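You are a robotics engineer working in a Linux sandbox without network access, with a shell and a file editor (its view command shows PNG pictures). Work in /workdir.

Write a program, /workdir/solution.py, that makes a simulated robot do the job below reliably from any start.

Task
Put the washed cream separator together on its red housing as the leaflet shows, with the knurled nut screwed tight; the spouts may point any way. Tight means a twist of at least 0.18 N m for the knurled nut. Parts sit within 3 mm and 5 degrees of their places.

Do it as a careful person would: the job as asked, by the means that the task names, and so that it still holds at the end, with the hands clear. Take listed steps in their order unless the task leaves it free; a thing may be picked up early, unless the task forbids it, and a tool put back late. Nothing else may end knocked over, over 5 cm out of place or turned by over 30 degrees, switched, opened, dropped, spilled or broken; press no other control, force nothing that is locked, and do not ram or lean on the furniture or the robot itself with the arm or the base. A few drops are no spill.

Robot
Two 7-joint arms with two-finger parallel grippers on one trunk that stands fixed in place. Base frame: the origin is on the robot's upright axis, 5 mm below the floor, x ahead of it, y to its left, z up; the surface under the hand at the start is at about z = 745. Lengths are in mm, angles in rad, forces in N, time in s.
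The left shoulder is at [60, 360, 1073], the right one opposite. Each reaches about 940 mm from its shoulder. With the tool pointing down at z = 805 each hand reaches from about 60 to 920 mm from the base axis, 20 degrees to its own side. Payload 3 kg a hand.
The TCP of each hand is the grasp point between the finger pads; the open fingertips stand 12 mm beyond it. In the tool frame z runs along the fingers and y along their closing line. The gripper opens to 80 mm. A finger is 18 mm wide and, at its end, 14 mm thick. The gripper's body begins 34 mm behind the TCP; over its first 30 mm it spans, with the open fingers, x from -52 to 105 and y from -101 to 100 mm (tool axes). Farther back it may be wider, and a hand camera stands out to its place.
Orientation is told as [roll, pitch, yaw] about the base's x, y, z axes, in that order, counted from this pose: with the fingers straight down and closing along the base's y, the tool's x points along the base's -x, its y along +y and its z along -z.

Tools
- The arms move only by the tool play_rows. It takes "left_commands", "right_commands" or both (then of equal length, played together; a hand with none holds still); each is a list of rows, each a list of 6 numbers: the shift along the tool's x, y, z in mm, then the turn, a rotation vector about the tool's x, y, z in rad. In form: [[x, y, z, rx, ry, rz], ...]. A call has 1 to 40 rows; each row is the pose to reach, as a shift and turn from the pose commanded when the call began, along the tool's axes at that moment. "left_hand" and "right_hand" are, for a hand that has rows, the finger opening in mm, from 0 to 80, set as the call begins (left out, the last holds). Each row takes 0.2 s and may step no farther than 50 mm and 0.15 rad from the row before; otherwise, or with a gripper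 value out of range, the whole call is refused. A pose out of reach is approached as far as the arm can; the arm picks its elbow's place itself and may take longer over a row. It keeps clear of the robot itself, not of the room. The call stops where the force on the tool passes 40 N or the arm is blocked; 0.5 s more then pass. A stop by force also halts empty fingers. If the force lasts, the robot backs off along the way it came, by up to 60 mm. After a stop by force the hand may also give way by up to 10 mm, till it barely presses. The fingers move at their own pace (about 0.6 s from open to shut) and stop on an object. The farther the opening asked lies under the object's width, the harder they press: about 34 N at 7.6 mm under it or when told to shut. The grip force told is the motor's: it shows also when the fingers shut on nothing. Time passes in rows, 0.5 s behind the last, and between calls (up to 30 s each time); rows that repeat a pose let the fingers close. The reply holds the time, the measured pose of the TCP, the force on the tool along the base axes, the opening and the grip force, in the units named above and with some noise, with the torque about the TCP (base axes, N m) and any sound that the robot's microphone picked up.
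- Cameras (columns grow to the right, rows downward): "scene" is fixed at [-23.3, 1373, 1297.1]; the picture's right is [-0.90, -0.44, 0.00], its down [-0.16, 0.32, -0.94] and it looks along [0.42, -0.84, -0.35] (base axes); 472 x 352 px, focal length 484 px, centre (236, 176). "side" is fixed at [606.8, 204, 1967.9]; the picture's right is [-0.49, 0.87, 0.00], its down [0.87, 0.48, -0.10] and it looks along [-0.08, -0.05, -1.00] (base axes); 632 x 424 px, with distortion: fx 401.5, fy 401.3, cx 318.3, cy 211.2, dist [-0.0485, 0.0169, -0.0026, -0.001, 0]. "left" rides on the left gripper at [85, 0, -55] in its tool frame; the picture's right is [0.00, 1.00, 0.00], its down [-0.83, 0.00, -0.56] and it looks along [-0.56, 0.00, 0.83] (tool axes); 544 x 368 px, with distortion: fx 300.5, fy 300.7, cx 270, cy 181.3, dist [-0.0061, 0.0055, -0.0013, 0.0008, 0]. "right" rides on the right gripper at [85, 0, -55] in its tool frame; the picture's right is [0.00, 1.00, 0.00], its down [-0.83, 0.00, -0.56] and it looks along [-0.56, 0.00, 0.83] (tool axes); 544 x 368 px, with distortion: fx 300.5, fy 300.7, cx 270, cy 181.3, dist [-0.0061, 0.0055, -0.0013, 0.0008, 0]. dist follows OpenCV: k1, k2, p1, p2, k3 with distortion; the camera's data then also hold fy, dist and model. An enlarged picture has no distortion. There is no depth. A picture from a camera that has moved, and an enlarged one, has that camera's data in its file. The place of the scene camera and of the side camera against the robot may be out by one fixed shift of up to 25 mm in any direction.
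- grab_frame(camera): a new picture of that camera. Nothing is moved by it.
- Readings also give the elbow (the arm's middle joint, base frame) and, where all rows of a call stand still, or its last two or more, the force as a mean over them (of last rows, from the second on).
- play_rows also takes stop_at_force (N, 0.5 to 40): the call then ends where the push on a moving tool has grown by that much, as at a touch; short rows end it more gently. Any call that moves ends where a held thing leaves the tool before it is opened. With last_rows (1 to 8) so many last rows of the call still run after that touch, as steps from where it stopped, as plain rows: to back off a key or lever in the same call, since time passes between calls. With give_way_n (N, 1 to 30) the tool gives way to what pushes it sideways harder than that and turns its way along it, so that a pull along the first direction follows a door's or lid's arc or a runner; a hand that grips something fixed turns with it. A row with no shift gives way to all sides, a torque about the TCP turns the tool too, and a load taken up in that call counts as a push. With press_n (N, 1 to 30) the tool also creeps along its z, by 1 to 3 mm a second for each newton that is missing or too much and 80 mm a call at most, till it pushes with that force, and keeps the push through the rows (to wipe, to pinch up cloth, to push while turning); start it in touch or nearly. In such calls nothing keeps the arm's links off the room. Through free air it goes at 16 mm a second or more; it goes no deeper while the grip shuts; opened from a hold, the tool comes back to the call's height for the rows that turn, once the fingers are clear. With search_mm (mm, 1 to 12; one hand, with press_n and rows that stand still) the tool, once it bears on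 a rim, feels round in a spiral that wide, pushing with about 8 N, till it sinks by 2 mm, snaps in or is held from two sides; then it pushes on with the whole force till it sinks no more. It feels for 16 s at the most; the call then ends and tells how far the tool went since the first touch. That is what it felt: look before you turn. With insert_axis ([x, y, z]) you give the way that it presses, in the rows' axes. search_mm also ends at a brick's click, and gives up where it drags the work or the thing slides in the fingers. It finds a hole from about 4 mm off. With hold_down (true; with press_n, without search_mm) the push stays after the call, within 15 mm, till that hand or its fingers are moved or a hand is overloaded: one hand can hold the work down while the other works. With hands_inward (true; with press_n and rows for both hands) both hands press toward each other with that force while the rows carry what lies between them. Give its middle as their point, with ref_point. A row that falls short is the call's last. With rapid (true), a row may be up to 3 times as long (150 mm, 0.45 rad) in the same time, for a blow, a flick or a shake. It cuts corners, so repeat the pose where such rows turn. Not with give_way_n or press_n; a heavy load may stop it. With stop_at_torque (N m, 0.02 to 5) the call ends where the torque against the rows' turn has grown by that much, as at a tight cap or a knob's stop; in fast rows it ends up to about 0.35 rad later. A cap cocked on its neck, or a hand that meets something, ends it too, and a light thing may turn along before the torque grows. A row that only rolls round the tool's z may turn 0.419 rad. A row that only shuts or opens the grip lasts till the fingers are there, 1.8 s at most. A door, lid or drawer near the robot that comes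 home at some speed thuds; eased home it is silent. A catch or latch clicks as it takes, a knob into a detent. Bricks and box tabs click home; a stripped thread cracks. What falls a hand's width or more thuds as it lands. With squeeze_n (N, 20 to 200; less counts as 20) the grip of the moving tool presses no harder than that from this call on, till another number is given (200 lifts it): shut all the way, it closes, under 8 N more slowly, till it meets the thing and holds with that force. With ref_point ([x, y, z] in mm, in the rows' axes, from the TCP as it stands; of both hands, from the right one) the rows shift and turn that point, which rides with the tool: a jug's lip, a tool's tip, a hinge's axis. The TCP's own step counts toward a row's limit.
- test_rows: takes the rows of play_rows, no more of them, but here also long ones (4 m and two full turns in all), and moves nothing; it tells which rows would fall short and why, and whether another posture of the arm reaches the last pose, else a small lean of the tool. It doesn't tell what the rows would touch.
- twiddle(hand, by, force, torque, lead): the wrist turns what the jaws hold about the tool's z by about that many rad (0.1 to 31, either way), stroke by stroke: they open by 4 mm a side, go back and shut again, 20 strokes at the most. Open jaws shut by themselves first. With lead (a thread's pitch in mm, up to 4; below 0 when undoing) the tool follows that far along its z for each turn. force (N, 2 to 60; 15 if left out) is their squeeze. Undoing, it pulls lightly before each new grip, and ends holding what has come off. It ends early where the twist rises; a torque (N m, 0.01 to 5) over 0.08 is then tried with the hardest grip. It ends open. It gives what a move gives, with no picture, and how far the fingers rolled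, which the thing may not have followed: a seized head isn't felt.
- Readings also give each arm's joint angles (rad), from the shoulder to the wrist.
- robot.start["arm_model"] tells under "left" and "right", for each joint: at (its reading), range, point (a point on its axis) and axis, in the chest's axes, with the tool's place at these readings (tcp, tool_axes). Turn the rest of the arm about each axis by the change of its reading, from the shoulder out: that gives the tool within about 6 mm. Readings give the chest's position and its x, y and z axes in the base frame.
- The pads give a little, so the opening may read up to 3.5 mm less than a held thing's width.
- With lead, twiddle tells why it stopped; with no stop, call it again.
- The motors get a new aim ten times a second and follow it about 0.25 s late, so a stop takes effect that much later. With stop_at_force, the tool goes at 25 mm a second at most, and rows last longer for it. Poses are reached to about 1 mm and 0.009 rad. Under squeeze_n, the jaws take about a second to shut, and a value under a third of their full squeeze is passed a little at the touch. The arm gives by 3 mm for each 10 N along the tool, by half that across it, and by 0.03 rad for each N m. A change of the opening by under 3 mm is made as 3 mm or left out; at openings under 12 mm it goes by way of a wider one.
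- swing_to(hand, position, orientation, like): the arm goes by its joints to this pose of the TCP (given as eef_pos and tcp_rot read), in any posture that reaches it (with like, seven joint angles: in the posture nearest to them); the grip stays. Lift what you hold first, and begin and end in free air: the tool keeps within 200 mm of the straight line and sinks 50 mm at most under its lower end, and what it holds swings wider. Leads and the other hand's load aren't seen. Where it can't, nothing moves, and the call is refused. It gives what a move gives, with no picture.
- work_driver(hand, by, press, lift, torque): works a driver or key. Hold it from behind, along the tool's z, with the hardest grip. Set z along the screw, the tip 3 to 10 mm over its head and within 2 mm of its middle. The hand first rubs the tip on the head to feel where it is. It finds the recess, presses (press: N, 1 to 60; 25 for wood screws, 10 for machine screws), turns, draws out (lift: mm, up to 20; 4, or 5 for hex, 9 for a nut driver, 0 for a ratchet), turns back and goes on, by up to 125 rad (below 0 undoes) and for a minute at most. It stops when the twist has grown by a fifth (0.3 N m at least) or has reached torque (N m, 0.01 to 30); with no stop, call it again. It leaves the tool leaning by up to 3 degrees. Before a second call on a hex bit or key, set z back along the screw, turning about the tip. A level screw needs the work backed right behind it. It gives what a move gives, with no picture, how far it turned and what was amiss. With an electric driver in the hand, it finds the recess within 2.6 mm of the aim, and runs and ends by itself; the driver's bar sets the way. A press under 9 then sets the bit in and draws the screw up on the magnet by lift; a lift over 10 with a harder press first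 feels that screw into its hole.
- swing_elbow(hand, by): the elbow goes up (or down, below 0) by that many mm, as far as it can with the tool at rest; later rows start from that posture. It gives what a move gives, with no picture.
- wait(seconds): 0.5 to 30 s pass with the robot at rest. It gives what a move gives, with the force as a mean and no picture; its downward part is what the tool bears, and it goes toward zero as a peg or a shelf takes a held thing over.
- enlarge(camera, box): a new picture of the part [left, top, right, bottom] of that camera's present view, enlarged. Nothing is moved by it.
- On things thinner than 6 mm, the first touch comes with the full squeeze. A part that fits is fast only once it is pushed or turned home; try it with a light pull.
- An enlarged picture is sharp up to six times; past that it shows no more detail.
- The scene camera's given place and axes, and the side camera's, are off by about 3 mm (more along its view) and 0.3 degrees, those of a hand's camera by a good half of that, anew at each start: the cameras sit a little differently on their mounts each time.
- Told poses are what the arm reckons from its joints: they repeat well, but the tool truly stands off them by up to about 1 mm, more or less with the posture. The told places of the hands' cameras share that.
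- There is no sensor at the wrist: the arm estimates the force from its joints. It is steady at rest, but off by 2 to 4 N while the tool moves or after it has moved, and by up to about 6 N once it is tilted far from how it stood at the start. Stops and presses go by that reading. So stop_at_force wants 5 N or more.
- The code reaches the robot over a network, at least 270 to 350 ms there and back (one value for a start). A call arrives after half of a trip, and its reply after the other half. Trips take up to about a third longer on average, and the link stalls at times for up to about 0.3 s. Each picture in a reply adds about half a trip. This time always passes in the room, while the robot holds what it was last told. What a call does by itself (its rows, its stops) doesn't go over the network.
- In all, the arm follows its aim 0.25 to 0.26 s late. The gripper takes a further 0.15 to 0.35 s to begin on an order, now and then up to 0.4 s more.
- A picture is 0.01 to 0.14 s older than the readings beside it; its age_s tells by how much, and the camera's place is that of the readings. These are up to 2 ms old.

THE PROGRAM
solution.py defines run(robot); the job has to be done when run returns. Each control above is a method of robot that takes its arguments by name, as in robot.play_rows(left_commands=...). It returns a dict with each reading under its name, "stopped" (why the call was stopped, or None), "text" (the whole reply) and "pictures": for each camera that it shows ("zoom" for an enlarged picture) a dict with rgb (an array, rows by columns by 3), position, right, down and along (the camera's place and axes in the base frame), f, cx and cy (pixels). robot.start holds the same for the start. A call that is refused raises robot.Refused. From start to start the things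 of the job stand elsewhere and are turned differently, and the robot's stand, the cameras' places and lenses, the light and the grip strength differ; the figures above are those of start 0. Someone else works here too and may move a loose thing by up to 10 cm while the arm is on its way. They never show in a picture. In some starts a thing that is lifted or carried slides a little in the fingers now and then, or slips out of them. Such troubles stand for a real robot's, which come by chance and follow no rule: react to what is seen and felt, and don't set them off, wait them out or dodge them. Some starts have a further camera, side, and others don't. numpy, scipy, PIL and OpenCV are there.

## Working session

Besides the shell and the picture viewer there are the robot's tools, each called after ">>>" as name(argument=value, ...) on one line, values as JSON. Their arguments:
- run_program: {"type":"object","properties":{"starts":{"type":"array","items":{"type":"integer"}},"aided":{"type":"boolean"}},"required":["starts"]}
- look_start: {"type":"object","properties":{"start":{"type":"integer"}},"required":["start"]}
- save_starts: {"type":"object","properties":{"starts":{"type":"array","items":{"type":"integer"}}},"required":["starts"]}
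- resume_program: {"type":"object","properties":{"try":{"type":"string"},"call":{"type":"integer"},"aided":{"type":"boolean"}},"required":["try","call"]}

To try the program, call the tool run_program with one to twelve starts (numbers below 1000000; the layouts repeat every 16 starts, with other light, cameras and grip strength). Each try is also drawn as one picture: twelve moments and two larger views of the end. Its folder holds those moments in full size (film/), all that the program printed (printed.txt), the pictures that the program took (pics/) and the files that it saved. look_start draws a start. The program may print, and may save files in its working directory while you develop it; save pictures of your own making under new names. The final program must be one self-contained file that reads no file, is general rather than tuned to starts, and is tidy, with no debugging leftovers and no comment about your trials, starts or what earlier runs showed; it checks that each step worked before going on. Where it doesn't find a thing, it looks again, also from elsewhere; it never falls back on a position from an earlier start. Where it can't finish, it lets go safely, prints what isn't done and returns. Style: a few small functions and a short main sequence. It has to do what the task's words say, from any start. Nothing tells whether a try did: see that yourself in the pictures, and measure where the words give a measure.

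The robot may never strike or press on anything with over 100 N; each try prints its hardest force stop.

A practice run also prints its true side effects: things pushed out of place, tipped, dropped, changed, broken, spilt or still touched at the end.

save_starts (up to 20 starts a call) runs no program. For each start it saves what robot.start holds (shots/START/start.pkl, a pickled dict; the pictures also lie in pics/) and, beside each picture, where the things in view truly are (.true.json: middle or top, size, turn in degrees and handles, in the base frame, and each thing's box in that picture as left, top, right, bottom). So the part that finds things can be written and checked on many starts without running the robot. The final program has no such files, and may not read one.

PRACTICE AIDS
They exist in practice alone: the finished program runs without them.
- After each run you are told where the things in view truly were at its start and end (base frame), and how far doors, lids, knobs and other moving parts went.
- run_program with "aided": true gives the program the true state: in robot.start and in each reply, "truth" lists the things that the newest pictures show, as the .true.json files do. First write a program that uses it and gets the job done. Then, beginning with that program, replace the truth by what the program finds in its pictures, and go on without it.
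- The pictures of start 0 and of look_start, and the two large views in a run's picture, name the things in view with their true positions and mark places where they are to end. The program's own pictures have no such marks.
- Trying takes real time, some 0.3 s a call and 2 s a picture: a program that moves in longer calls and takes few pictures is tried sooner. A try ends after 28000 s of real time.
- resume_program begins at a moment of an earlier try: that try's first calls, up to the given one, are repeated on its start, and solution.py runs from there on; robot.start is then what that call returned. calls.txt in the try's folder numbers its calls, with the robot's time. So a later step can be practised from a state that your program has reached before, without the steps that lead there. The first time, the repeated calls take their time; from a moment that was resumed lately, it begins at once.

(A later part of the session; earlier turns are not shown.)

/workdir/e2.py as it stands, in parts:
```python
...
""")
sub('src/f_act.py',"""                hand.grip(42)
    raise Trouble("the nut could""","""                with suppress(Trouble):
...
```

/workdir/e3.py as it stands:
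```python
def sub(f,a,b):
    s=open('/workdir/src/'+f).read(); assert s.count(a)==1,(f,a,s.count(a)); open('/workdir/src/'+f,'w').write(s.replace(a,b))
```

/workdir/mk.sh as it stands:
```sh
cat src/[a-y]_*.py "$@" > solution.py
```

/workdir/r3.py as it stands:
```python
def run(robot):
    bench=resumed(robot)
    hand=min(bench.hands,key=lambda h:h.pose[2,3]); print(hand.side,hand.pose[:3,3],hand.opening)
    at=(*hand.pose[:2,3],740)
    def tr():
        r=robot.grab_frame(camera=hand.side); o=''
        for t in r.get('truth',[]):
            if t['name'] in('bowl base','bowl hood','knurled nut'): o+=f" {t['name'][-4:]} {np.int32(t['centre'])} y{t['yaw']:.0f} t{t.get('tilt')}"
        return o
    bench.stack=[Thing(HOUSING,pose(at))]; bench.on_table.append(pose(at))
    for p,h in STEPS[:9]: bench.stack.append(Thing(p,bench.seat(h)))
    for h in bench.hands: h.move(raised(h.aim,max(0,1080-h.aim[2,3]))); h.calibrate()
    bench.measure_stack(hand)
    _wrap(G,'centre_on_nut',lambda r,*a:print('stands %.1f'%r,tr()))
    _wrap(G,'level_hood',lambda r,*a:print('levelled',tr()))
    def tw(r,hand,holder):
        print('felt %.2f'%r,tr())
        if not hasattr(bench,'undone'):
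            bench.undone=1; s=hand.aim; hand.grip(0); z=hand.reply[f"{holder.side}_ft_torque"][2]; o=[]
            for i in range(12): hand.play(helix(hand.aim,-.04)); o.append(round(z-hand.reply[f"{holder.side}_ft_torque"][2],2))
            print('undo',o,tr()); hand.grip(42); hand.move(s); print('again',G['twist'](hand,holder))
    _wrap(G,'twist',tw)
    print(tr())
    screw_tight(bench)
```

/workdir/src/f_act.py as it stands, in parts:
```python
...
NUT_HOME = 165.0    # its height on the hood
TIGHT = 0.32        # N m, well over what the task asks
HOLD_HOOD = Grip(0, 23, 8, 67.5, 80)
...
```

```bash
cd /workdir && python3 - <<'E'
from e3 import sub
sub('f_act.py','TIGHT = 0.32        # N m, well over what the task asks','TIGHT = 0.4         # N m: well over what the task asks, as the arm only estimates it')
E
sed -i 's/    print(tr())/    bench.undone=1; print(tr())/' r3.py; sh mk.sh hooks.py resume.py r3.py
```

```text
(no output)
```

>>> resume_program(try="045_start300", call=277, aided=true)

```text
start 300: the program ran to its end; ended at 691 s after 124 calls; force stops 0; side effects: none; picture: runs/051_start300/film.png
truly, at the start (base frame, mm): bowl base middle [604.0, -1.0, 783.0], turned -164.0 degrees; rubber ring middle [819.0, 109.0, 754.0], turned -107.0 degrees; cone disc middle [556.0, -173.0, 750.0], turned 96.0 degrees; cone disc middle [593.0, -286.0, 750.0], turned 95.0 degrees; cone disc middle [586.0, -478.0, 750.0], turned -61.0 degrees; cone disc middle [609.0, -362.0, 750.0], turned -84.0 degrees; necked disc middle [703.0, -223.0, 757.0], turned 7.0 degrees; bowl hood middle [518.0, 404.0, 772.0], turned 81.0 degrees; skim milk spout middle [876.0, -137.0, 759.0], turned 100.0 degrees; cream spout middle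 [761.0, -410.0, 763.0], turned 103.0 degrees; float chamber middle [559.0, 128.0, 762.0], turned 6.0 degrees; float middle [550.0, 301.0, 755.0], turned 151.0 degrees; milk tank middle [773.0, 365.0, 799.0], turned -77.0 degrees; knurled nut middle [885.0, -324.0, 746.0], turned 85.0 degrees; ring rest middle [819.0, 109.0, 746.0], turned -17.0 degrees
truly, at the end (base frame, mm): bowl base middle [747.0, -14.0, 876.0], turned 67.0 degrees; rubber ring middle [747.0, -15.0, 841.0], turned 134.0 degrees; cone disc middle [747.0, -14.0, 858.0], turned 18.0 degrees; cone disc middle [748.0, -14.0, 870.0], turned -145.0 degrees; cone disc middle [748.0, -14.0, 864.0], turned 179.0 degrees; necked disc middle [747.0, -14.0, 883.0], turned -99.0 degrees; bowl hood middle [747.0, -14.0, 875.0], turned -76.0 degrees; skim milk spout middle [876.0, -137.0, 759.0], turned 100.0 degrees; cream spout middle [761.0, -410.0, 763.0], turned 103.0 degrees; float chamber middle [559.0, 128.0, 762.0], turned 6.0 degrees; float middle [550.0, 301.0, 755.0], turned 151.0 degrees; milk tank middle [773.0, 365.0, 799.0], turned -77.0 degrees; knurled nut middle [747.0, -14.0, 912.0], turned -35.0 degrees; ring rest middle [819.0, 109.0, 746.0], turned -17.0 degrees
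right [747.2 -14.2 929.8] 41.5
 base [747 -14 876] y4 t0 hood [748 -13 877] y-137 t4  nut [747 -14 919] y-175 t0
levelled  base [747 -14 876] y4 t0 hood [747 -13 875] y-139 t0  nut [747 -14 919] y-175 t0
stands 171.9  base [747 -14 876] y4 t0 hood [747 -13 875] y-139 t0  nut [747 -14 919] y-175 t0
stands 172.4  base [747 -14 876] y4 t0 hood [747 -13 875] y-139 t0  nut [747 -14 919] y-175 t0
stands 170.9  base [747 -13 876] y0 t0 hood [747 -13 875] y-144 t0  nut [747 -13 918] y-93 t0
stands 169.4  base [747 -14 876] y-4 t0 hood [747 -14 875] y-148 t0  nut [747 -14 916] y-7 t0
stands 167.7  base [747 -14 876] y-7 t0 hood [747 -14 875] y-150 t0  nut [747 -14 915] y80 t0
stands 166.2  base [747 -14 876] y-11 t0 hood [747 -14 875] y-154 t0  nut [747 -14 913] y165 t0
stands 164.9  base [747 -14 876] y-23 t0 hood [747 -14 875] y-166 t0  nut [747 -14 912] y-108 t0
stands 165.0  base [747 -14 876] y67 t0 hood [747 -14 875] y-77 t0  nut [747 -14 912] y-19 t0
stands 165.1  base [747 -14 876] y67 t0 hood [747 -14 875] y-77 t0  nut [747 -14 912] y-19 t0
felt 0.44  base [747 -14 876] y67 t0 hood [747 -14 875] y-76 t0  nut [747 -14 912] y-35 t0
stands 165.2  base [747 -14 876] y67 t0 hood [747 -14 875] y-76 t0  nut [747 -14 912] y-35 t0
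```

```bash
cd /workdir && sh mk.sh hooks.py
```

```text
(no output)
```

>>> run_program(starts=[305,307], aided=true)

```text
start 305: the program ran to its end; ended at 889 s after 502 calls; force stops 0; side effects: none; picture: runs/052_start305/film.png
truly, at the start (base frame, mm): bowl base middle [305.0, 0.0, 786.0], turned -92.0 degrees; rubber ring middle [689.0, 98.0, 757.0], turned -109.0 degrees; cone disc middle [400.0, -112.0, 753.0], turned 55.0 degrees; cone disc middle [288.0, -156.0, 753.0], turned -45.0 degrees; cone disc middle [335.0, -322.0, 753.0], turned -84.0 degrees; cone disc middle [342.0, -448.0, 753.0], turned -12.0 degrees; necked disc middle [574.0, -74.0, 760.0], turned 95.0 degrees; bowl hood middle [292.0, 378.0, 775.0], turned 102.0 degrees; skim milk spout middle [539.0, -226.0, 762.0], turned -92.0 degrees; cream spout middle [512.0, -446.0, 766.0], turned 149.0 degrees; float chamber middle [292.0, 175.0, 765.0], turned 29.0 degrees; float middle [301.0, 478.0, 758.0], turned -28.0 degrees; milk tank middle [501.0, 400.0, 802.0], turned -95.0 degrees; knurled nut middle [363.0, -221.0, 749.0], turned -106.0 degrees; ring rest middle [689.0, 98.0, 749.0], turned -19.0 degrees; leaflet middle [769.0, -288.0, 876.0], turned -94.0 degrees
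truly, at the end (base frame, mm): bowl base middle [468.0, 16.0, 879.0], turned 99.0 degrees; rubber ring middle [468.0, 15.0, 844.0], turned 60.0 degrees; cone disc middle [469.0, 16.0, 855.0], turned -142.0 degrees; cone disc middle [468.0, 16.0, 861.0], turned 172.0 degrees; cone disc middle [468.0, 15.0, 867.0], turned 136.0 degrees; cone disc middle [468.0, 15.0, 873.0], turned -121.0 degrees; necked disc middle [468.0, 16.0, 886.0], turned -130.0 degrees; bowl hood middle [468.0, 16.0, 878.0], turned -112.0 degrees; skim milk spout middle [485.0, -25.0, 870.0], turned -69.0 degrees; cream spout middle [426.0, 8.0, 904.0], turned -170.0 degrees; float chamber middle [469.0, 15.0, 941.0], turned 57.0 degrees; float middle [468.0, 13.0, 944.0], turned -79.0 degrees; milk tank middle [469.0, 15.0, 1014.0], turned -153.0 degrees; knurled nut middle [468.0, 16.0, 915.0], turned 77.0 degrees
float: the left hand fell short
The separator is put together.

start 307: the program ran to its end; ended at 958 s after 526 calls; force stops 2, the hardest at 40 N; side effects: none; picture: runs/052_start307/film.png
truly, at the start (base frame, mm): bowl base middle [567.0, -136.0, 774.0], turned 31.0 degrees; rubber ring middle [828.0, -7.0, 746.0], turned -67.0 degrees; cone disc middle [582.0, -300.0, 741.0], turned -2.0 degrees; cone disc middle [477.0, -238.0, 741.0], turned 27.0 degrees; cone disc middle [495.0, -458.0, 741.0], turned -164.0 degrees; cone disc middle [484.0, -623.0, 741.0], turned -79.0 degrees; necked disc middle [682.0, -293.0, 748.0], turned -164.0 degrees; bowl hood middle [605.0, 297.0, 763.0], turned -81.0 degrees; skim milk spout middle [788.0, -401.0, 750.0], turned -96.0 degrees; cream spout middle [669.0, -458.0, 754.0], turned 86.0 degrees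; float chamber middle [565.0, 29.0, 753.0], turned -176.0 degrees; float middle [633.0, 174.0, 746.0], turned -76.0 degrees; milk tank middle [869.0, 254.0, 790.0], turned -64.0 degrees; knurled nut middle [564.0, -554.0, 737.0], turned 160.0 degrees; ring rest middle [828.0, -7.0, 737.0], turned 23.0 degrees
truly, at the end (base frame, mm): bowl base middle [717.0, -114.0, 867.0], turned -59.0 degrees; rubber ring middle [717.0, -114.0, 833.0], turned -95.0 degrees; cone disc middle [717.0, -114.0, 843.0], turned -59.0 degrees; cone disc middle [718.0, -114.0, 849.0], turned -38.0 degrees; cone disc middle [718.0, -114.0, 855.0], turned 154.0 degrees; cone disc middle [718.0, -114.0, 861.0], turned -101.0 degrees; necked disc middle [718.0, -114.0, 874.0], turned 108.0 degrees; bowl hood middle [717.0, -114.0, 866.0], turned -175.0 degrees; skim milk spout middle [717.0, -158.0, 858.0], turned -90.0 degrees; cream spout middle [737.0, -75.0, 892.0], turned 63.0 degrees; float chamber middle [717.0, -113.0, 929.0], turned -165.0 degrees; float middle [718.0, -113.0, 932.0], turned -99.0 degrees; milk tank middle [718.0, -113.0, 1002.0], turned -76.0 degrees; knurled nut middle [717.0, -114.0, 903.0], turned 81.0 degrees
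cone disc: the cone disc is no longer where it was
bowl hood: stopped in row 1 (left hand): the force on the tool passed its limit at 40 N (the readings are from after the stop); the commanded pose is now the measured one
bowl hood: stopped in row 1 (left hand): the force on the tool passed its limit at 40 N (the readings are from after the stop); the commanded pose is now the measured one
The separator is put together.
```

```bash
cd /workdir && mkdir -p old/src8 && cp src/*.py old/src8/ && grep -B6 -A3 TROUBLE runs/052_start307/log.txt | cut -c1-260; echo ------; grep -B6 -A3 TROUBLE runs/052_start305/log.txt | cut -c1-260; wc -l src/*.py
```

```text
  363   v63 check_seat<bring necked disc [ 717.1 -114.3  857.2] tilt 0.5 d [-0.4  0.4  0.5] q 0.92 op 46.4
  363 SEAT necked disc True cpu 55
  363 PLAN bowl hood [607.6 297.5] ('left', 'cost 1.19', 'rolls 0.00 0.00', 'lean 0.20')
  367   fold right took 1.7 None [-0.5  0.5 -0.3] [ 0.  -0.8  0.1  2.6  0.   1.3  0.1]
  372   v64 approach<take bowl hood [605.5 296.5 730.1] tilt 0.0 d [-2.2 -1.   4. ] q 0.88 op 56.2
  379   feel left -0.3 [0.5 0.8 0. ]  [ 0.8 -0.1  1.5]
  379 TROUBLE left stopped in row 1 (left hand): the force on the tool passed its limit at 40 N (the readings are from after the stop); the commanded pose is now the measured one [603.8 296.3 790.6] goal [603.7 295.9 789.7] [ 0.1 -0.5  0.4] 37.6 [ 0.1  0.5  0.
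  382   feel left 1.0 [0.1 0.7 0.8]  [-0.3  0.3  2.4]
  386 PRINT bowl hood: stopped in row 1 (left hand): the force on the tool passed its limit at 40 N (the readings are from after the stop); the commanded pose is now the measured one
  390   v65 examine<scan bowl hood [607.3 298.5 725.7] tilt 0.0 d [ 4.1 -0.1 -5. ] q 0.83 op 80.0
--
  390 SCAN (np.float64(500.29999999999995), np.float64(296.8)) 7 cpu 58
  390 PLAN bowl hood [607.3 298.5] ('left', 'cost 1.24', 'rolls 0.00 0.00', 'lean 0.20')
  396   v66 approach<take bowl hood [605.1 296.3 730. ] tilt 0.0 d [-2.2 -2.2  4.3] q 0.83 op 56.0
  396   v66 approach<take bowl hood [604.5 296.3 729.9] tilt 0.9 d [-2.8 -2.2  4.2] q 0.86 op 56.0
  399   v67 approach<take bowl hood [605.3 296.3 730.3] tilt 0.0 d [0.2 0.1 0.3] q 0.88 op 56.0
  404   feel left 0.7 [ 0.7 -0.3  0.6]  [ 0.9 -0.2  1.4]
  408 TROUBLE left stopped in row 1 (left hand): the force on the tool passed its limit at 40 N (the readings are from after the stop); the commanded pose is now the measured one [604.2 297.  789.7] goal [603.7 296.8 789.5] [ 0.5 -0.2 -0.8] 47.6 [ 0.1  0.5  0.
  410   feel left -0.4 [-0.5 -0.1 -0. ]  [0.8 0.9 0.9]
  414 PRINT bowl hood: stopped in row 1 (left hand): the force on the tool passed its limit at 40 N (the readings are from after the stop); the commanded pose is now the measured one
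  418   v68 examine<scan bowl hood [607.6 299.  725.6] tilt 0.0 d [ 3.2 -0.8 -5. ] q 0.85 op 79.6
------
  772   feel left -0.7 [ 0.7 -0.6 -0.3]  [-0.1  1.7 -0.7]
  772   v104 look_at_load<lower_on_seat float chamber [468.8  14.4 920. ] tilt 0.2 d [ 0.  -0.1 -0.1] q 0.85 op 3.1
  777   v105 check_seat<bring float chamber [468.6  14.6 919.4] tilt 0.3 d [-0.8 -0.8 -0.2] q 0.85 op 14.0
  777 SEAT float chamber True cpu 81
  777 PLAN float [301.1 476.6] ('left', 'cost 1.59', 'rolls -0.25 0.00', 'lean 0.10')
  782   v106 approach<take float [300.9 477.8 743.4] tilt 0.0 d [-0.3  1.2  2.1] q 0.87 op 21.1
  782 TROUBLE left the left hand fell short [302.1 477.7 802.2] goal [301.7 478.  789.4] [-0.5  1.1  0.5] 21.1 [ 1.  -0.1 -1.5  3.  -0.4  0.2  0.1]
  782 PRINT float: the left hand fell short
  789   v107 examine<scan float [302.3 476.7 742.6] tilt 0.0 d [ 0.7  0.1 -1. ] q 0.98 op 80.0
  789 SCAN (250, np.float64(477.7)) 2 cpu 82
  228 src/a_parts.py
  188 src/b_view.py
  221 src/c_hand.py
  194 src/d_bench.py
   92 src/e_plan.py
  309 src/f_act.py
  156 src/g_main.py
 1388 total
```

```bash
cd /workdir && cat src/c_hand.py src/f_act.py
```

```text
# ---------------------------------------------------------------- a hand

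def camera_pose(picture):
    axes = np.column_stack([picture[axis] for axis in ("right", "down", "along")])
    return pose(picture["position"], Rotation.from_matrix(axes).as_rotvec())


@lru_cache
def hand_points(opening):
    """Points of the fingers, the palm, the box on its back, the camera and the wrist, in the tool frame."""
    gap = opening / 2
    blocks = [((-8, gap, -5), (8, gap + 14, 12), 8), ((-11, gap + 13, -34), (11, gap + 25, -22), 12),
              ((-19, 0, -35), (19, 101, -34), 9), ((-28, 0, -105), (28, 101, -70), 35),
              ((-55, 0, -82), (-28, 19, -43), 20), ((82, 0, -75), (110, 14, -50), 15),
              ((-45, 0, -150), (65, 70, -115), 40)]
    half = np.vstack([list(product(*(np.linspace(a, b, int(np.ceil((b - a) / step)) + 1) for a, b in zip(low, high))))
                      for low, high, step in blocks])
    return np.vstack([half, half * (1, -1, 1)])


def clearance(points, things):
    return min((thing.distances(points).min() for thing in things), default=np.inf)


def lines(corners, step):
    """Poses along straight lines from corner to corner, each line eased in and out."""
    poses = []
    for start, goal in zip(corners, corners[1:]):
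        change = inv(start) @ goal
        shift, turn = change[:3, 3], turn_of(change)
        count = int(np.ceil(max(np.linalg.norm(shift) / step, np.linalg.norm(turn) / 0.135, 1e-6)))
        shares = [1.0] if count == 1 else np.append(np.arange(count) + 0.5, count) / count
        poses += [start @ pose(shift * share, turn * share) for share in shares]
    return poses


class Hand:
    """One arm with its gripper and camera. `aim` is the pose last commanded, `pose` the measured one."""

    def __init__(self, robot, side):
        self.robot, self.side, self.sign = robot, side, 1 if side == "left" else -1
        self.reply, self.picture = robot.start, robot.start["pictures"][side]
        self.shoulder = np.add(robot.start["chest position"], robot.start["arm_model"][side]["point"][0])
        self.roll_range = robot.start["arm_model"][side]["range"][6]
        self.rest = pose(self.shoulder + (320, 40, 70)) @ DOWN
        self.aim = self.pose
        self.told_mount = self.mount = inv(self.pose) @ camera_pose(self.picture)
        self.load = None    # what the fingers hold, with its pose in the tool frame

    def reading(self, name):
        return np.array(self.reply[f"{self.side}_{name}"], float)

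    @property
    def pose(self):
        return pose(self.reading("eef_pos"), Rotation.from_euler("xyz", self.reading("tcp_rot")).as_rotvec()) @ DOWN

    @property
    def opening(self):
        return float(self.reading("opening"))

    @property
    def held(self):
        """The load's pose in the base frame."""
        return self.pose @ self.load.at

    def bearing(self, at):
        x, y = at[:2, 3] - self.shoulder[:2]
        return np.arctan2(y, x)

    def roll(self, tool):
        """About what the last joint reads at this pose."""
        return (self.sign * (yaw_of(tool) - self.bearing(tool)) + 3.9) % (2 * np.pi) - 3.9

    def wrist(self, tool):
        x, y, _ = apply(inv(tool), self.shoulder)
        return apply(tool, 88 * unit(np.array((x, y, 0))) - (0, 0, 207))

    def wrist_points(self, tool):
        return self.wrist(tool) + circles([(70, -55)], 12)[0]

    def strain(self, tool):
        """0 where the arm is at ease, rising as it is stretched or folded, infinite out of reach."""
        span = np.linalg.norm(self.wrist(tool) - self.shoulder)
        return max(0, span - 685, (245 - span) / 2) / 20 if 188 < span < 712 else np.inf

    def rows(self, poses):
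        changes = [inv(self.aim) @ goal for goal in poses]
        rows = np.array([[*change[:3, 3], *turn_of(change)] for change in changes])
        rows[:, 5] = np.unwrap(rows[:, 5])
        return {f"{self.side}_commands": rows.tolist()}

    def call(self, control, **arguments):
        try:
            self.reply = control(**arguments)
        except self.robot.Refused as refusal:
            raise Trouble(str(refusal)) from refusal

    def play(self, poses, opening=None, **options):
        """One call of rows through these poses. A stop is trouble, unless it is the touch that was asked for."""
        if opening is not None:
            options[f"{self.side}_hand"] = float(opening)
        self.call(self.robot.play_rows, **self.rows(poses), **options)
        stop, error = self.reply["stopped"], inv(self.pose) @ poses[-1]
        if stop and "as was asked" in stop:
            way = unit((poses[-1] - self.aim)[:3, 3])
            self.aim = pose(way * (way @ (self.pose - poses[-1])[:3, 3])) @ poses[-1]
        elif stop or np.linalg.norm(error[:3, 3]) > 8 or np.linalg.norm(turn_of(error)) > 0.1:
            self.aim = self.pose
            raise Trouble(stop or f"the {self.side} hand fell short")
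        else:
            self.aim = poses[-1]

    def follow(self, poses, **options):
        for first in range(0, len(poses), 22):
            self.play(poses[first:first + 22], **options)
            if self.reply["stopped"]:
                break

    def move(self, *goals, step=45, **options):
        self.follow(lines([self.aim, *goals], step), **options)

    def feel(self, goal):
        """Go slowly to the goal, or till something is touched. Tells how much of the way is left."""
        way, start = (goal - self.aim)[:3, 3], self.pose
        lefts = [left for left in [*range(300, 4, -4), 4, 3, 2, 1] if left < np.linalg.norm(way)] + [0]
        self.move(*[pose(-left * unit(way)) @ goal for left in lefts], stop_at_force=8)
        return (way - (self.pose - start)[:3, 3]) @ unit(way)

    def settle(self, goal):
        self.move(goal, step=15)
        self.trim(goal)

    def trim(self, goal):
        """Take out the error that friction leaves."""
        for _ in range(3):
            error = (goal - self.pose)[:3, 3]
            if np.abs(error).max() < 0.4:
                break
            self.play([pose(np.clip(0.7 * error, -1, 1)) @ self.aim] * 2)

    def anchor(self):
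        """In free air: bring the reckoned aim back to the measured pose, so that errors don't add up."""
        error = inv(self.aim) @ self.pose
        self.aim = self.aim @ pose(error[:3, 3], turn_of(error) / 3)

    def route(self, start, end):
        """Corners of the way between two poses, such that the wrist rolls within its range."""
        yaw = self.bearing(end) - self.bearing(start) + self.sign * (self.roll(end) - self.roll(start))
        halfway = [turned(pose((end - start)[:3, 3] / 2) @ start, yaw / 2)] if abs(yaw) > 2.5 else []
        return [start, *halfway, end]

    def travel(self, goal, level, opening=None):
        """Go up, across and down to the goal, the hand and its load passing over that level."""
        start, *corners = self.route(self.over(self.aim, level), self.over(goal, level))
        if not np.allclose(start, self.aim):
            self.move(start, step=30)
        self.move(*corners, goal, opening=opening)
        self.anchor()

    def fold(self):
        """Go to rest by the joints, which brings back an elbow that has drifted to the side."""
        self.call(self.robot.swing_to, hand=self.side, position=self.rest[:3, 3].tolist(), orientation=[0, 0, 0],
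                  like=[0, -0.8, 0, 2.6, 0, 1.3, 0])
        self.aim = self.pose

    def points(self):
        """Points of the hand and its load, in the tool frame."""
        load = [apply(self.load.at, self.load.part.points)] if self.load else []
        return np.vstack([hand_points(40), *load])

    def over(self, tool, level):
        """The pose, raised till the hand and its load are over that level."""
        return raised(tool, max(0, level - apply(tool, self.points())[:, 2].min()))

    def grip(self, opening):
        self.play([self.aim] * 3, opening)

    def look(self, points=None):
        """A picture, enlarged on the points if some are given."""
        size = np.array(self.picture["rgb"].shape[1::-1])
        low, high = np.zeros(2), size
        if points is not None:
            pixels = np.clip(View(self.picture, self.pose @ self.mount, self.pose, 0).project(points), 0, size)
            span = size * np.clip((np.ptp(pixels, axis=0) / size).max(), 0.18, 1)
            low = np.clip((pixels.min(0) + pixels.max(0) - span) / 2, 0, size - span)
            high = low + span
        picture = self.robot.enlarge(camera=self.side, box=[int(v) for v in (*low, *high)])["pictures"]["zoom"]
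        tool = camera_pose(picture) @ inv(self.told_mount)
        return View(picture, tool @ self.mount, tool, self.opening)

    def look_at(self, *things):
        rims = [[(r + 10, z + extra) for r, z in thing.part.rims for extra in (-4, 4)] for thing in things]
        return self.look(np.vstack([apply(thing.at, circles(wider, 12)[0]) for thing, wider in zip(things, rims)]))

    def look_at_load(self, around=(), also=()):
        """Measure anew how the load lies in the fingers. Gives the picture."""
        part = self.load.part
        if not -2.5 < self.opening - part.grips[0].width < 3:
            raise Trouble(f"the {part.name} is not held as it should be")
        view = self.look_at(Thing(part, self.held), *also)
        spreads = [(shift, shift, shift, tilt, tilt, 0) for shift, tilt in ((0.7, 0.012), (2, 0.06), (5, 0.2))]
        before = Thing(part, view.tool @ self.load.at)
        seen = fit_freely(view, before, spreads, around, inv(self.load.at)[:3, 3])
        if seen.support > 0.68:
            self.load = Thing(part, inv(view.tool) @ seen.at)
        elif support(view, *rim_points(view, before, around), before.at) < 0.3:     # flat light hides some edges only
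            raise Trouble(f"the {part.name} does not show in the fingers")
        return view

    def calibrate(self):
        """Find how the camera truly sits on its mount, from where it sees the finger pads."""
        for opening in (40, 30, 50):
            self.grip(opening)
            points, tangents = pad_edges(self.opening)
            view = self.look(apply(self.pose, points * 1.3))
            seen = align(view, points, tangents, view.tool, np.array((2.5, 2.5, 2.5, 0, 0, 0)), np.zeros(3), 4000)
            if support(view, points, tangents, seen) > 0.6:
                self.mount = inv(seen) @ view.camera
                return


# ---------------------------------------------------------------- taking and putting

GAP = 1.2   # mm left under a part as it is let go, so that it is never forced on its seat


def approach(bench, thing, plan):
    """Bring the open fingers over the thing. Gives the thing as it shows from there."""
    hand, part, grip = plan.hand, thing.part, plan.grip
    hold, hover = inv(thing.at) @ plan.take, grip.depth(part) + 35
    bench.go(hand, raised(plan.take, hover), grip.opening)
    for _ in range(3):
        seen = fit_freely(hand.look_at(thing), thing, [(4, 4, 4, tilt, tilt, 0) for tilt in (0, 0.2)], bench.stack)
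        if seen.support < 0.6:
            break
        if tilt_of(inv(thing.at) @ seen.at) > 0.1:
            bench.loose.append(seen)
            raise Trouble(f"the {part.name} lies at another tilt than was thought")
        if np.linalg.norm((seen.at - thing.at)[:3, 3]) < 5:
            return seen
        thing = seen
        hand.move(raised(thing.at @ hold, hover))
    raise Trouble(f"the {part.name} is no longer where it was")


def take(bench, thing, plan):
    """Grip the thing, lift it a little and see that it is held."""
    hand, part, depth = plan.hand, thing.part, plan.grip.depth(thing.part)
    hold = inv(thing.at) @ plan.take
    goal = approach(bench, thing, plan).at @ hold
    hand.settle(raised(goal, depth + 5))
    if hand.feel(raised(hand.aim, (goal - hand.pose)[2, 3])) > 4:
        raise Trouble(f"the fingers met something on the way to the {part.name}")
    if not hand.reply["stopped"]:
        hand.trim(goal)
    gripped = hand.aim
    hand.load = Thing(part, inv(hand.pose) @ goal @ inv(hold))
    try:
        hand.grip(0)
        hand.move(raised(gripped, 22), step=5, stop_at_force=15)
        hand.look_at_load(bench.stack)
    except Trouble:
        hand.feel(gripped)
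        let_go(hand)
        raise


def tool_for(hand, tool, target):
    """The pose, turned like `tool`, that has the hand's load stand upright at the target."""
    return turned(target, yaw_of(tool @ hand.load.at)) @ inv(hand.load.at)


def off_seat(part, at, seat):
    """How far a part is off its seat: to the side, or in height at its bearing rim."""
    return max(apart(at, seat), abs((at - seat)[2, 3]) + tilt_of(at) * min(part.radius, 55))


def line_up(bench, hand, height, offset, rise=0.0):
    """Bring the load to that height over the stack's middle, measuring both in one picture."""
    view = hand.look_at_load(bench.stack, also=[bench.rim])
    bench.follow_rim(view, (1.5, 1.5, rise, 0, 0, 0), [Thing(hand.load.part, view.tool @ hand.load.at)])
    if bench.rim.part is HOUSING:
        bench.axes[hand] = bench.rim.at
    hand.settle(tool_for(hand, hand.aim, pose((*offset, 0)) @ bench.seat(height)))


def sink(bench, hand, height, nudge=(0, 0)):
    """Lower the load to that height, or till it touches. Tells how much of the way is left."""
    return hand.feel(pose((*nudge, bench.table + height - hand.held[2, 3])) @ hand.aim)


def enter_rim(bench, hand, height, offset):
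    """Lead the load's spigot halfway into the stack's rim. Tells whether it went in without catching."""
    if sink(bench, hand, height + 10) > 3:
        return False
    line_up(bench, hand, height + 10, offset)
    sink(bench, hand, height + 4)
    hand.look_at_load(bench.stack)
    return off_seat(hand.load.part, hand.held, bench.seat(height + 4)) < 2.4


def lower_on_seat(bench, hand, give, height):
    """Thread the load on the stack, as far down as the hand can follow it."""
    part, hover = hand.load.part, bench.clear - bench.table
    bench.yaws[part] = yaw_of(give @ hand.load.at)
    bench.carry(hand, tool_for(hand, give, bench.seat(hover)))
    for offset in [(0, 0), (0, 0), (1, 0), (-0.5, 0.9), (-0.5, -0.9)]:
        line_up(bench, hand, hover, offset, rise=1)
        start, points = hand.aim, apply(hand.aim, hand_points(round(hand.opening)))
        free = next((way for way in range(200) if clearance(points - (0, 0, way), bench.stack) < 1), 200)
        lowest = max(height + GAP, hover - free + 3)
        if part.radius < 50 or enter_rim(bench, hand, height, offset):
            to_axis = (bench.axes.get(hand, bench.stack[0].at) - bench.rim.at)[:2, 3]  # so that play doesn't add up
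            sink(bench, hand, lowest, to_axis / max(1, np.hypot(*to_axis)))
            hand.look_at_load(bench.stack)
            if hand.held[2, 3] - bench.table - lowest < (8 if lowest > height + GAP else 5.5 if part is NUT else 3):
                return
        hand.move(start, step=10)
    raise Trouble(f"the {part.name} does not go down on its seat")


def let_go(hand):
    part, hand.load = hand.load.part, None
    hand.grip(min(80, max(part.grips[0].opening, hand.opening + 6)))
    back = hand.aim @ pose((0, 0, -part.grips[0].depth(part) - 5))
    hand.move(back, raised(back, 40), step=15)


def set_down(bench, hand, give, place):
    bench.carry(hand, tool_for(hand, give, raised(place, 22)))
    hand.look_at_load()
    hand.feel(tool_for(hand, give, place))
    bench.loose.insert(0, Thing(hand.load.part, turned(place, yaw_of(hand.held))))
    let_go(hand)


def point_across(bench, hand, tool, opening=None):
    """Lay the hand level, to point at the other one. The pose is told as if the place where they meet were below it."""
    meeting = pose((450, 0, bench.table + 330), (-hand.sign * np.pi / 2, 0, 0))
    away = meeting @ raised(tool, 120)
    hand.travel(pose((away - tool)[:3, 3]) @ tool, bench.clear, opening)
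    hand.move(away, meeting @ tool, step=30)
    hand.anchor()
    return meeting


def hand_over(bench, giver, part):
    """The other hand takes the load head on, and so has it the other way up: as this part."""
    taker, grip = bench.other(giver), part.grips[0]
    at, hold = pose((0, 0, -part.height)), grip.tool(pose(), taker.sign * np.pi / 4)
    try:
        point_across(bench, giver, tool_for(giver, hold, pose()))
        thing = Thing(part, point_across(bench, taker, raised(at @ hold, 40), grip.opening) @ at)
        seen = fit(taker.look_at(thing), thing, (4, 4, 3, 0.02, 0.02, 0))
        if seen.support < 0.6:
            raise Trouble(f"the {part.name} does not show in the other hand")
        taker.settle(seen.at @ raised(hold, 15))
        taker.settle(seen.at @ hold)
        taker.grip(0)
        if abs(taker.opening - grip.width) > 2.5:
            raise Trouble(f"the other hand has not got the {part.name}")
        giver.load, taker.load = None, Thing(part, inv(taker.pose) @ seen.at)
    finally:
        for hand in sorted(bench.hands, key=lambda hand: bool(hand.load)):
            hand.grip(0 if hand.load else 70)
            hand.move(pose((0, 80 * hand.sign, 0)) @ hand.aim, step=20)
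            hand.fold()


def check_seat(bench, hand):
    """Look for the next part on its seat. Gives it, also if it lies askew; one that sits well joins the stack."""
    part, height = bench.steps[0]
    seated = Thing(part, turned(bench.seat(height), bench.yaws.get(part, 0)))
    view = hand.look_at(seated, bench.rim)
    for lift, shift, tilt in ((0, 1.5, 0.02), (6, 4, 0.12), (12, 8, 0.2)):
        guess = Thing(part, raised(seated.at, lift))
        seen = fit(view, guess, (shift, shift, 2 + lift, tilt, tilt, 0), bench.stack, pivot=(0, 0, 0))
        if seen.support > 0.65 and off_seat(part, seen.at, seated.at) < {NUT: 5, FLOAT: 3.5}.get(part, 2.8):
            seated.at[:2, 3] = seen.at[:2, 3]
            bench.stack.append(seated)
            return seated
        if seen.support > 0.65 and seen.top > seated.top and lift:
            return seen
    return None


# ---------------------------------------------------------------- the nut

PITCH = 2.0         # mm a turn
NUT_HOME = 165.0    # its height on the hood
TIGHT = 0.4         # N m: well over what the task asks, as the arm only estimates it
HOLD_HOOD = Grip(0, 23, 8, 67.5, 80)


def helix(tool, by, pitch=0.0):
    count = int(np.ceil(abs(by) / 0.4)) or 1
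    return [tool @ pose((0, 0, a * pitch / (2 * np.pi)), (0, 0, a)) for a in by * np.arange(1, count + 1) / count]


def roll_left(hand, way):
    """How far the wrist can still roll clockwise (way 1) or back (way -1)."""
    limits = np.add(hand.roll_range, (0.35, -0.35))
    return way * max(way * hand.sign * (hand.reading("joint angles")[6] - limits))


def spin(hand):
    """One long stroke at the nut, pressing lightly. It ends with the fingers open."""
    hand.move(pose(hand.aim[:3, 3], (0, 0, yaw_of(hand.aim))) @ DOWN)
    hand.play(helix(hand.aim, roll_left(hand, -1)))
    pressed = raised(hand.aim, -2.5)
    hand.play([hand.aim, hand.aim, pressed, *helix(pressed, roll_left(hand, 1), 0.75 * PITCH)], 0)
    hand.play([raised(hand.aim, 2.5)] * 3, 42)


def centre_on_nut(bench, hand, gap=0.0):
    """Set the open fingers round the nut, or over it. Tells how high it stands over the housing's foot."""
    *below, nut = bench.stack
    seen = fit(hand.look_at(nut), nut, (2, 2, 3, 0.03, 0.03, 0), below)
    if seen.support < 0.6 or apart(seen.at, bench.rim.at) > 4:
        raise Trouble("the nut does not show on its thread")
    nut.at = pose(seen.at[:3, 3])
    hand.settle(NUT.grips[0].tool(raised(nut.at, gap + 0.5), yaw_of(hand.aim)))
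    return nut.at[2, 3] - bench.table


def level_hood(bench, hand):
    """The nut takes its thread with a jolt, which may leave the hood askew. A pinch at its neck rights it."""
    *below, hood, nut = bench.stack
    grip, above, bearing = HOOD.grips[0], hand.aim, hand.bearing(hood.at)
    for _ in range(4):
        seen = fit(hand.look_at(hood), hood, (3, 3, 3, 0.06, 0.06, 0), [*below, nut])
        if seen.support < 0.6:
            raise Trouble("the hood does not show under the nut")
        if tilt_of(seen.at) < 0.04:
            return
        roll = (np.arctan2(seen.at[1, 2], seen.at[0, 2]) - bearing) % np.pi - np.pi / 2
        pinch = grip.tool(pose(apply(seen.at, (0, 0, HOOD.height)) - (0, 0, HOOD.height)), bearing + roll)
        hand.move(raised(pinch, 50), opening=grip.opening)
        hand.settle(pinch)
        hand.grip(0)
        hand.grip(grip.opening)
        hand.move(raised(pinch, 50), above, step=15)
    raise Trouble("the hood sits askew under the nut")


def run_down(bench, hand):
    """Spin the nut down, till it is home or takes the bowl round with it."""
    nut = bench.stack[-1]
    bench.go(hand, NUT.grips[0].tool(raised(nut.at, 40), hand.bearing(nut.at)))
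    level_hood(bench, hand)
    hand.grip(42)
    centre_on_nut(bench, hand, 15)
    heights = [np.inf, centre_on_nut(bench, hand)]
    for _ in range(16):
        spin(hand)
        heights.append(centre_on_nut(bench, hand))
        if heights[-1] > heights[-3] - 0.8 or NUT_HOME + 1 > heights[-1] > heights[-2] - 0.6:
            break


def holds_on_hood(bench, hand):
    """Poses in which the hand can grip the hood from the side, under the other hand; the easiest first."""
    ways = []
    for yaw, lean in product(np.arange(0.35, 1.75, 0.15), (1.19, 1.08)):
        tool = HOLD_HOOD.tool(bench.stack[-2].at, -hand.sign * yaw, lean=lean)
        cost = sum(effort(bench, hand, tool @ pose((0, 0, -back)), 80, bench.loose) for back in (0, 70))
        ways.append((cost - 0.5 * hand.roll(tool) ** 2 + abs(yaw - 1.4) - 3 * lean, tool))
    return [tool for cost, tool in sorted(ways, key=lambda way: way[0]) if cost < np.inf]


def twist(hand, holder):
    """One short stroke at the nut. Tells the most twist that the holding hand felt."""
    start, felt = hand.aim, [0.0]
    hand.grip(0)
    zero = hand.reply[f"{holder.side}_ft_torque"][2]
    while max(felt) < TIGHT and len(felt) < 14:
        hand.play(helix(hand.aim, 0.07, PITCH))
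        felt.append(zero - hand.reply[f"{holder.side}_ft_torque"][2])
    hand.grip(42)
    hand.move(start)
    return max(felt)


def tighten(bench, hand, hold):
    """The bowl turns freely on its spindle, so the other hand holds it against the nut's twist."""
    holder = bench.other(hand)
    facing = pose(hand.aim[:3, 3], (0, 0, yaw_of(hold) + np.pi + 0.45)) @ DOWN
    hand.play(helix(hand.aim, hand.sign * (hand.roll(hand.aim) - hand.roll(facing))))
    centre_on_nut(bench, hand)
    near, away = hold @ pose((0, 0, -50)), raised(hold @ pose((0, 0, -150)), 30)
    try:
        behind = hold @ pose((0, 0, -340))
        for goal in (pose(behind[:3, 3] - (0, 0, 100), (0, 0, holder.bearing(behind))) @ DOWN, away):
            holder.travel(goal, bench.table + TANK.height + 20, 80)
        holder.move(near, step=25)
        if holder.feel(hold) > 4:
            raise Trouble("the fingers met something on the way to the hood")
        holder.grip(0)
        if abs(holder.opening - HOLD_HOOD.width) > 4:
            raise Trouble("the hood is not held")
        for stroke in range(15):
            felt, stands = twist(hand, holder), centre_on_nut(bench, hand)
            if felt >= (TIGHT if stroke < 2 else 0.25) and stands < NUT_HOME + 2:
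                return
        raise Trouble("the nut does not come tight")
    finally:
        hand.grip(42)
        holder.grip(80)
        if apart(holder.aim, hold) < 120:
            holder.move(near, away, step=25)
        bench.park(holder)


def screw_tight(bench):
    """Run the nut down and tighten it; failing that, with the hands swapped or from another side."""
    nut = bench.stack[-1]
    hands = sorted(bench.hands, key=lambda hand: apart(hand.rest, nut.at))
    for hand, choice in zip(hands * 2, (0, 0, 3, 3)):
        holds = holds_on_hood(bench, bench.other(hand))
        if holds and hand.strain(NUT.grips[0].tool(raised(nut.at, 40), 0)) < np.inf:
            try:
                run_down(bench, hand)
                return tighten(bench, hand, holds[choice % len(holds)])
            except Trouble as trouble:
                print(f"{NUT.name}: {trouble}")
                with suppress(Trouble):
                    hand.grip(42)
    raise Trouble("the nut could not be screwed tight")
```

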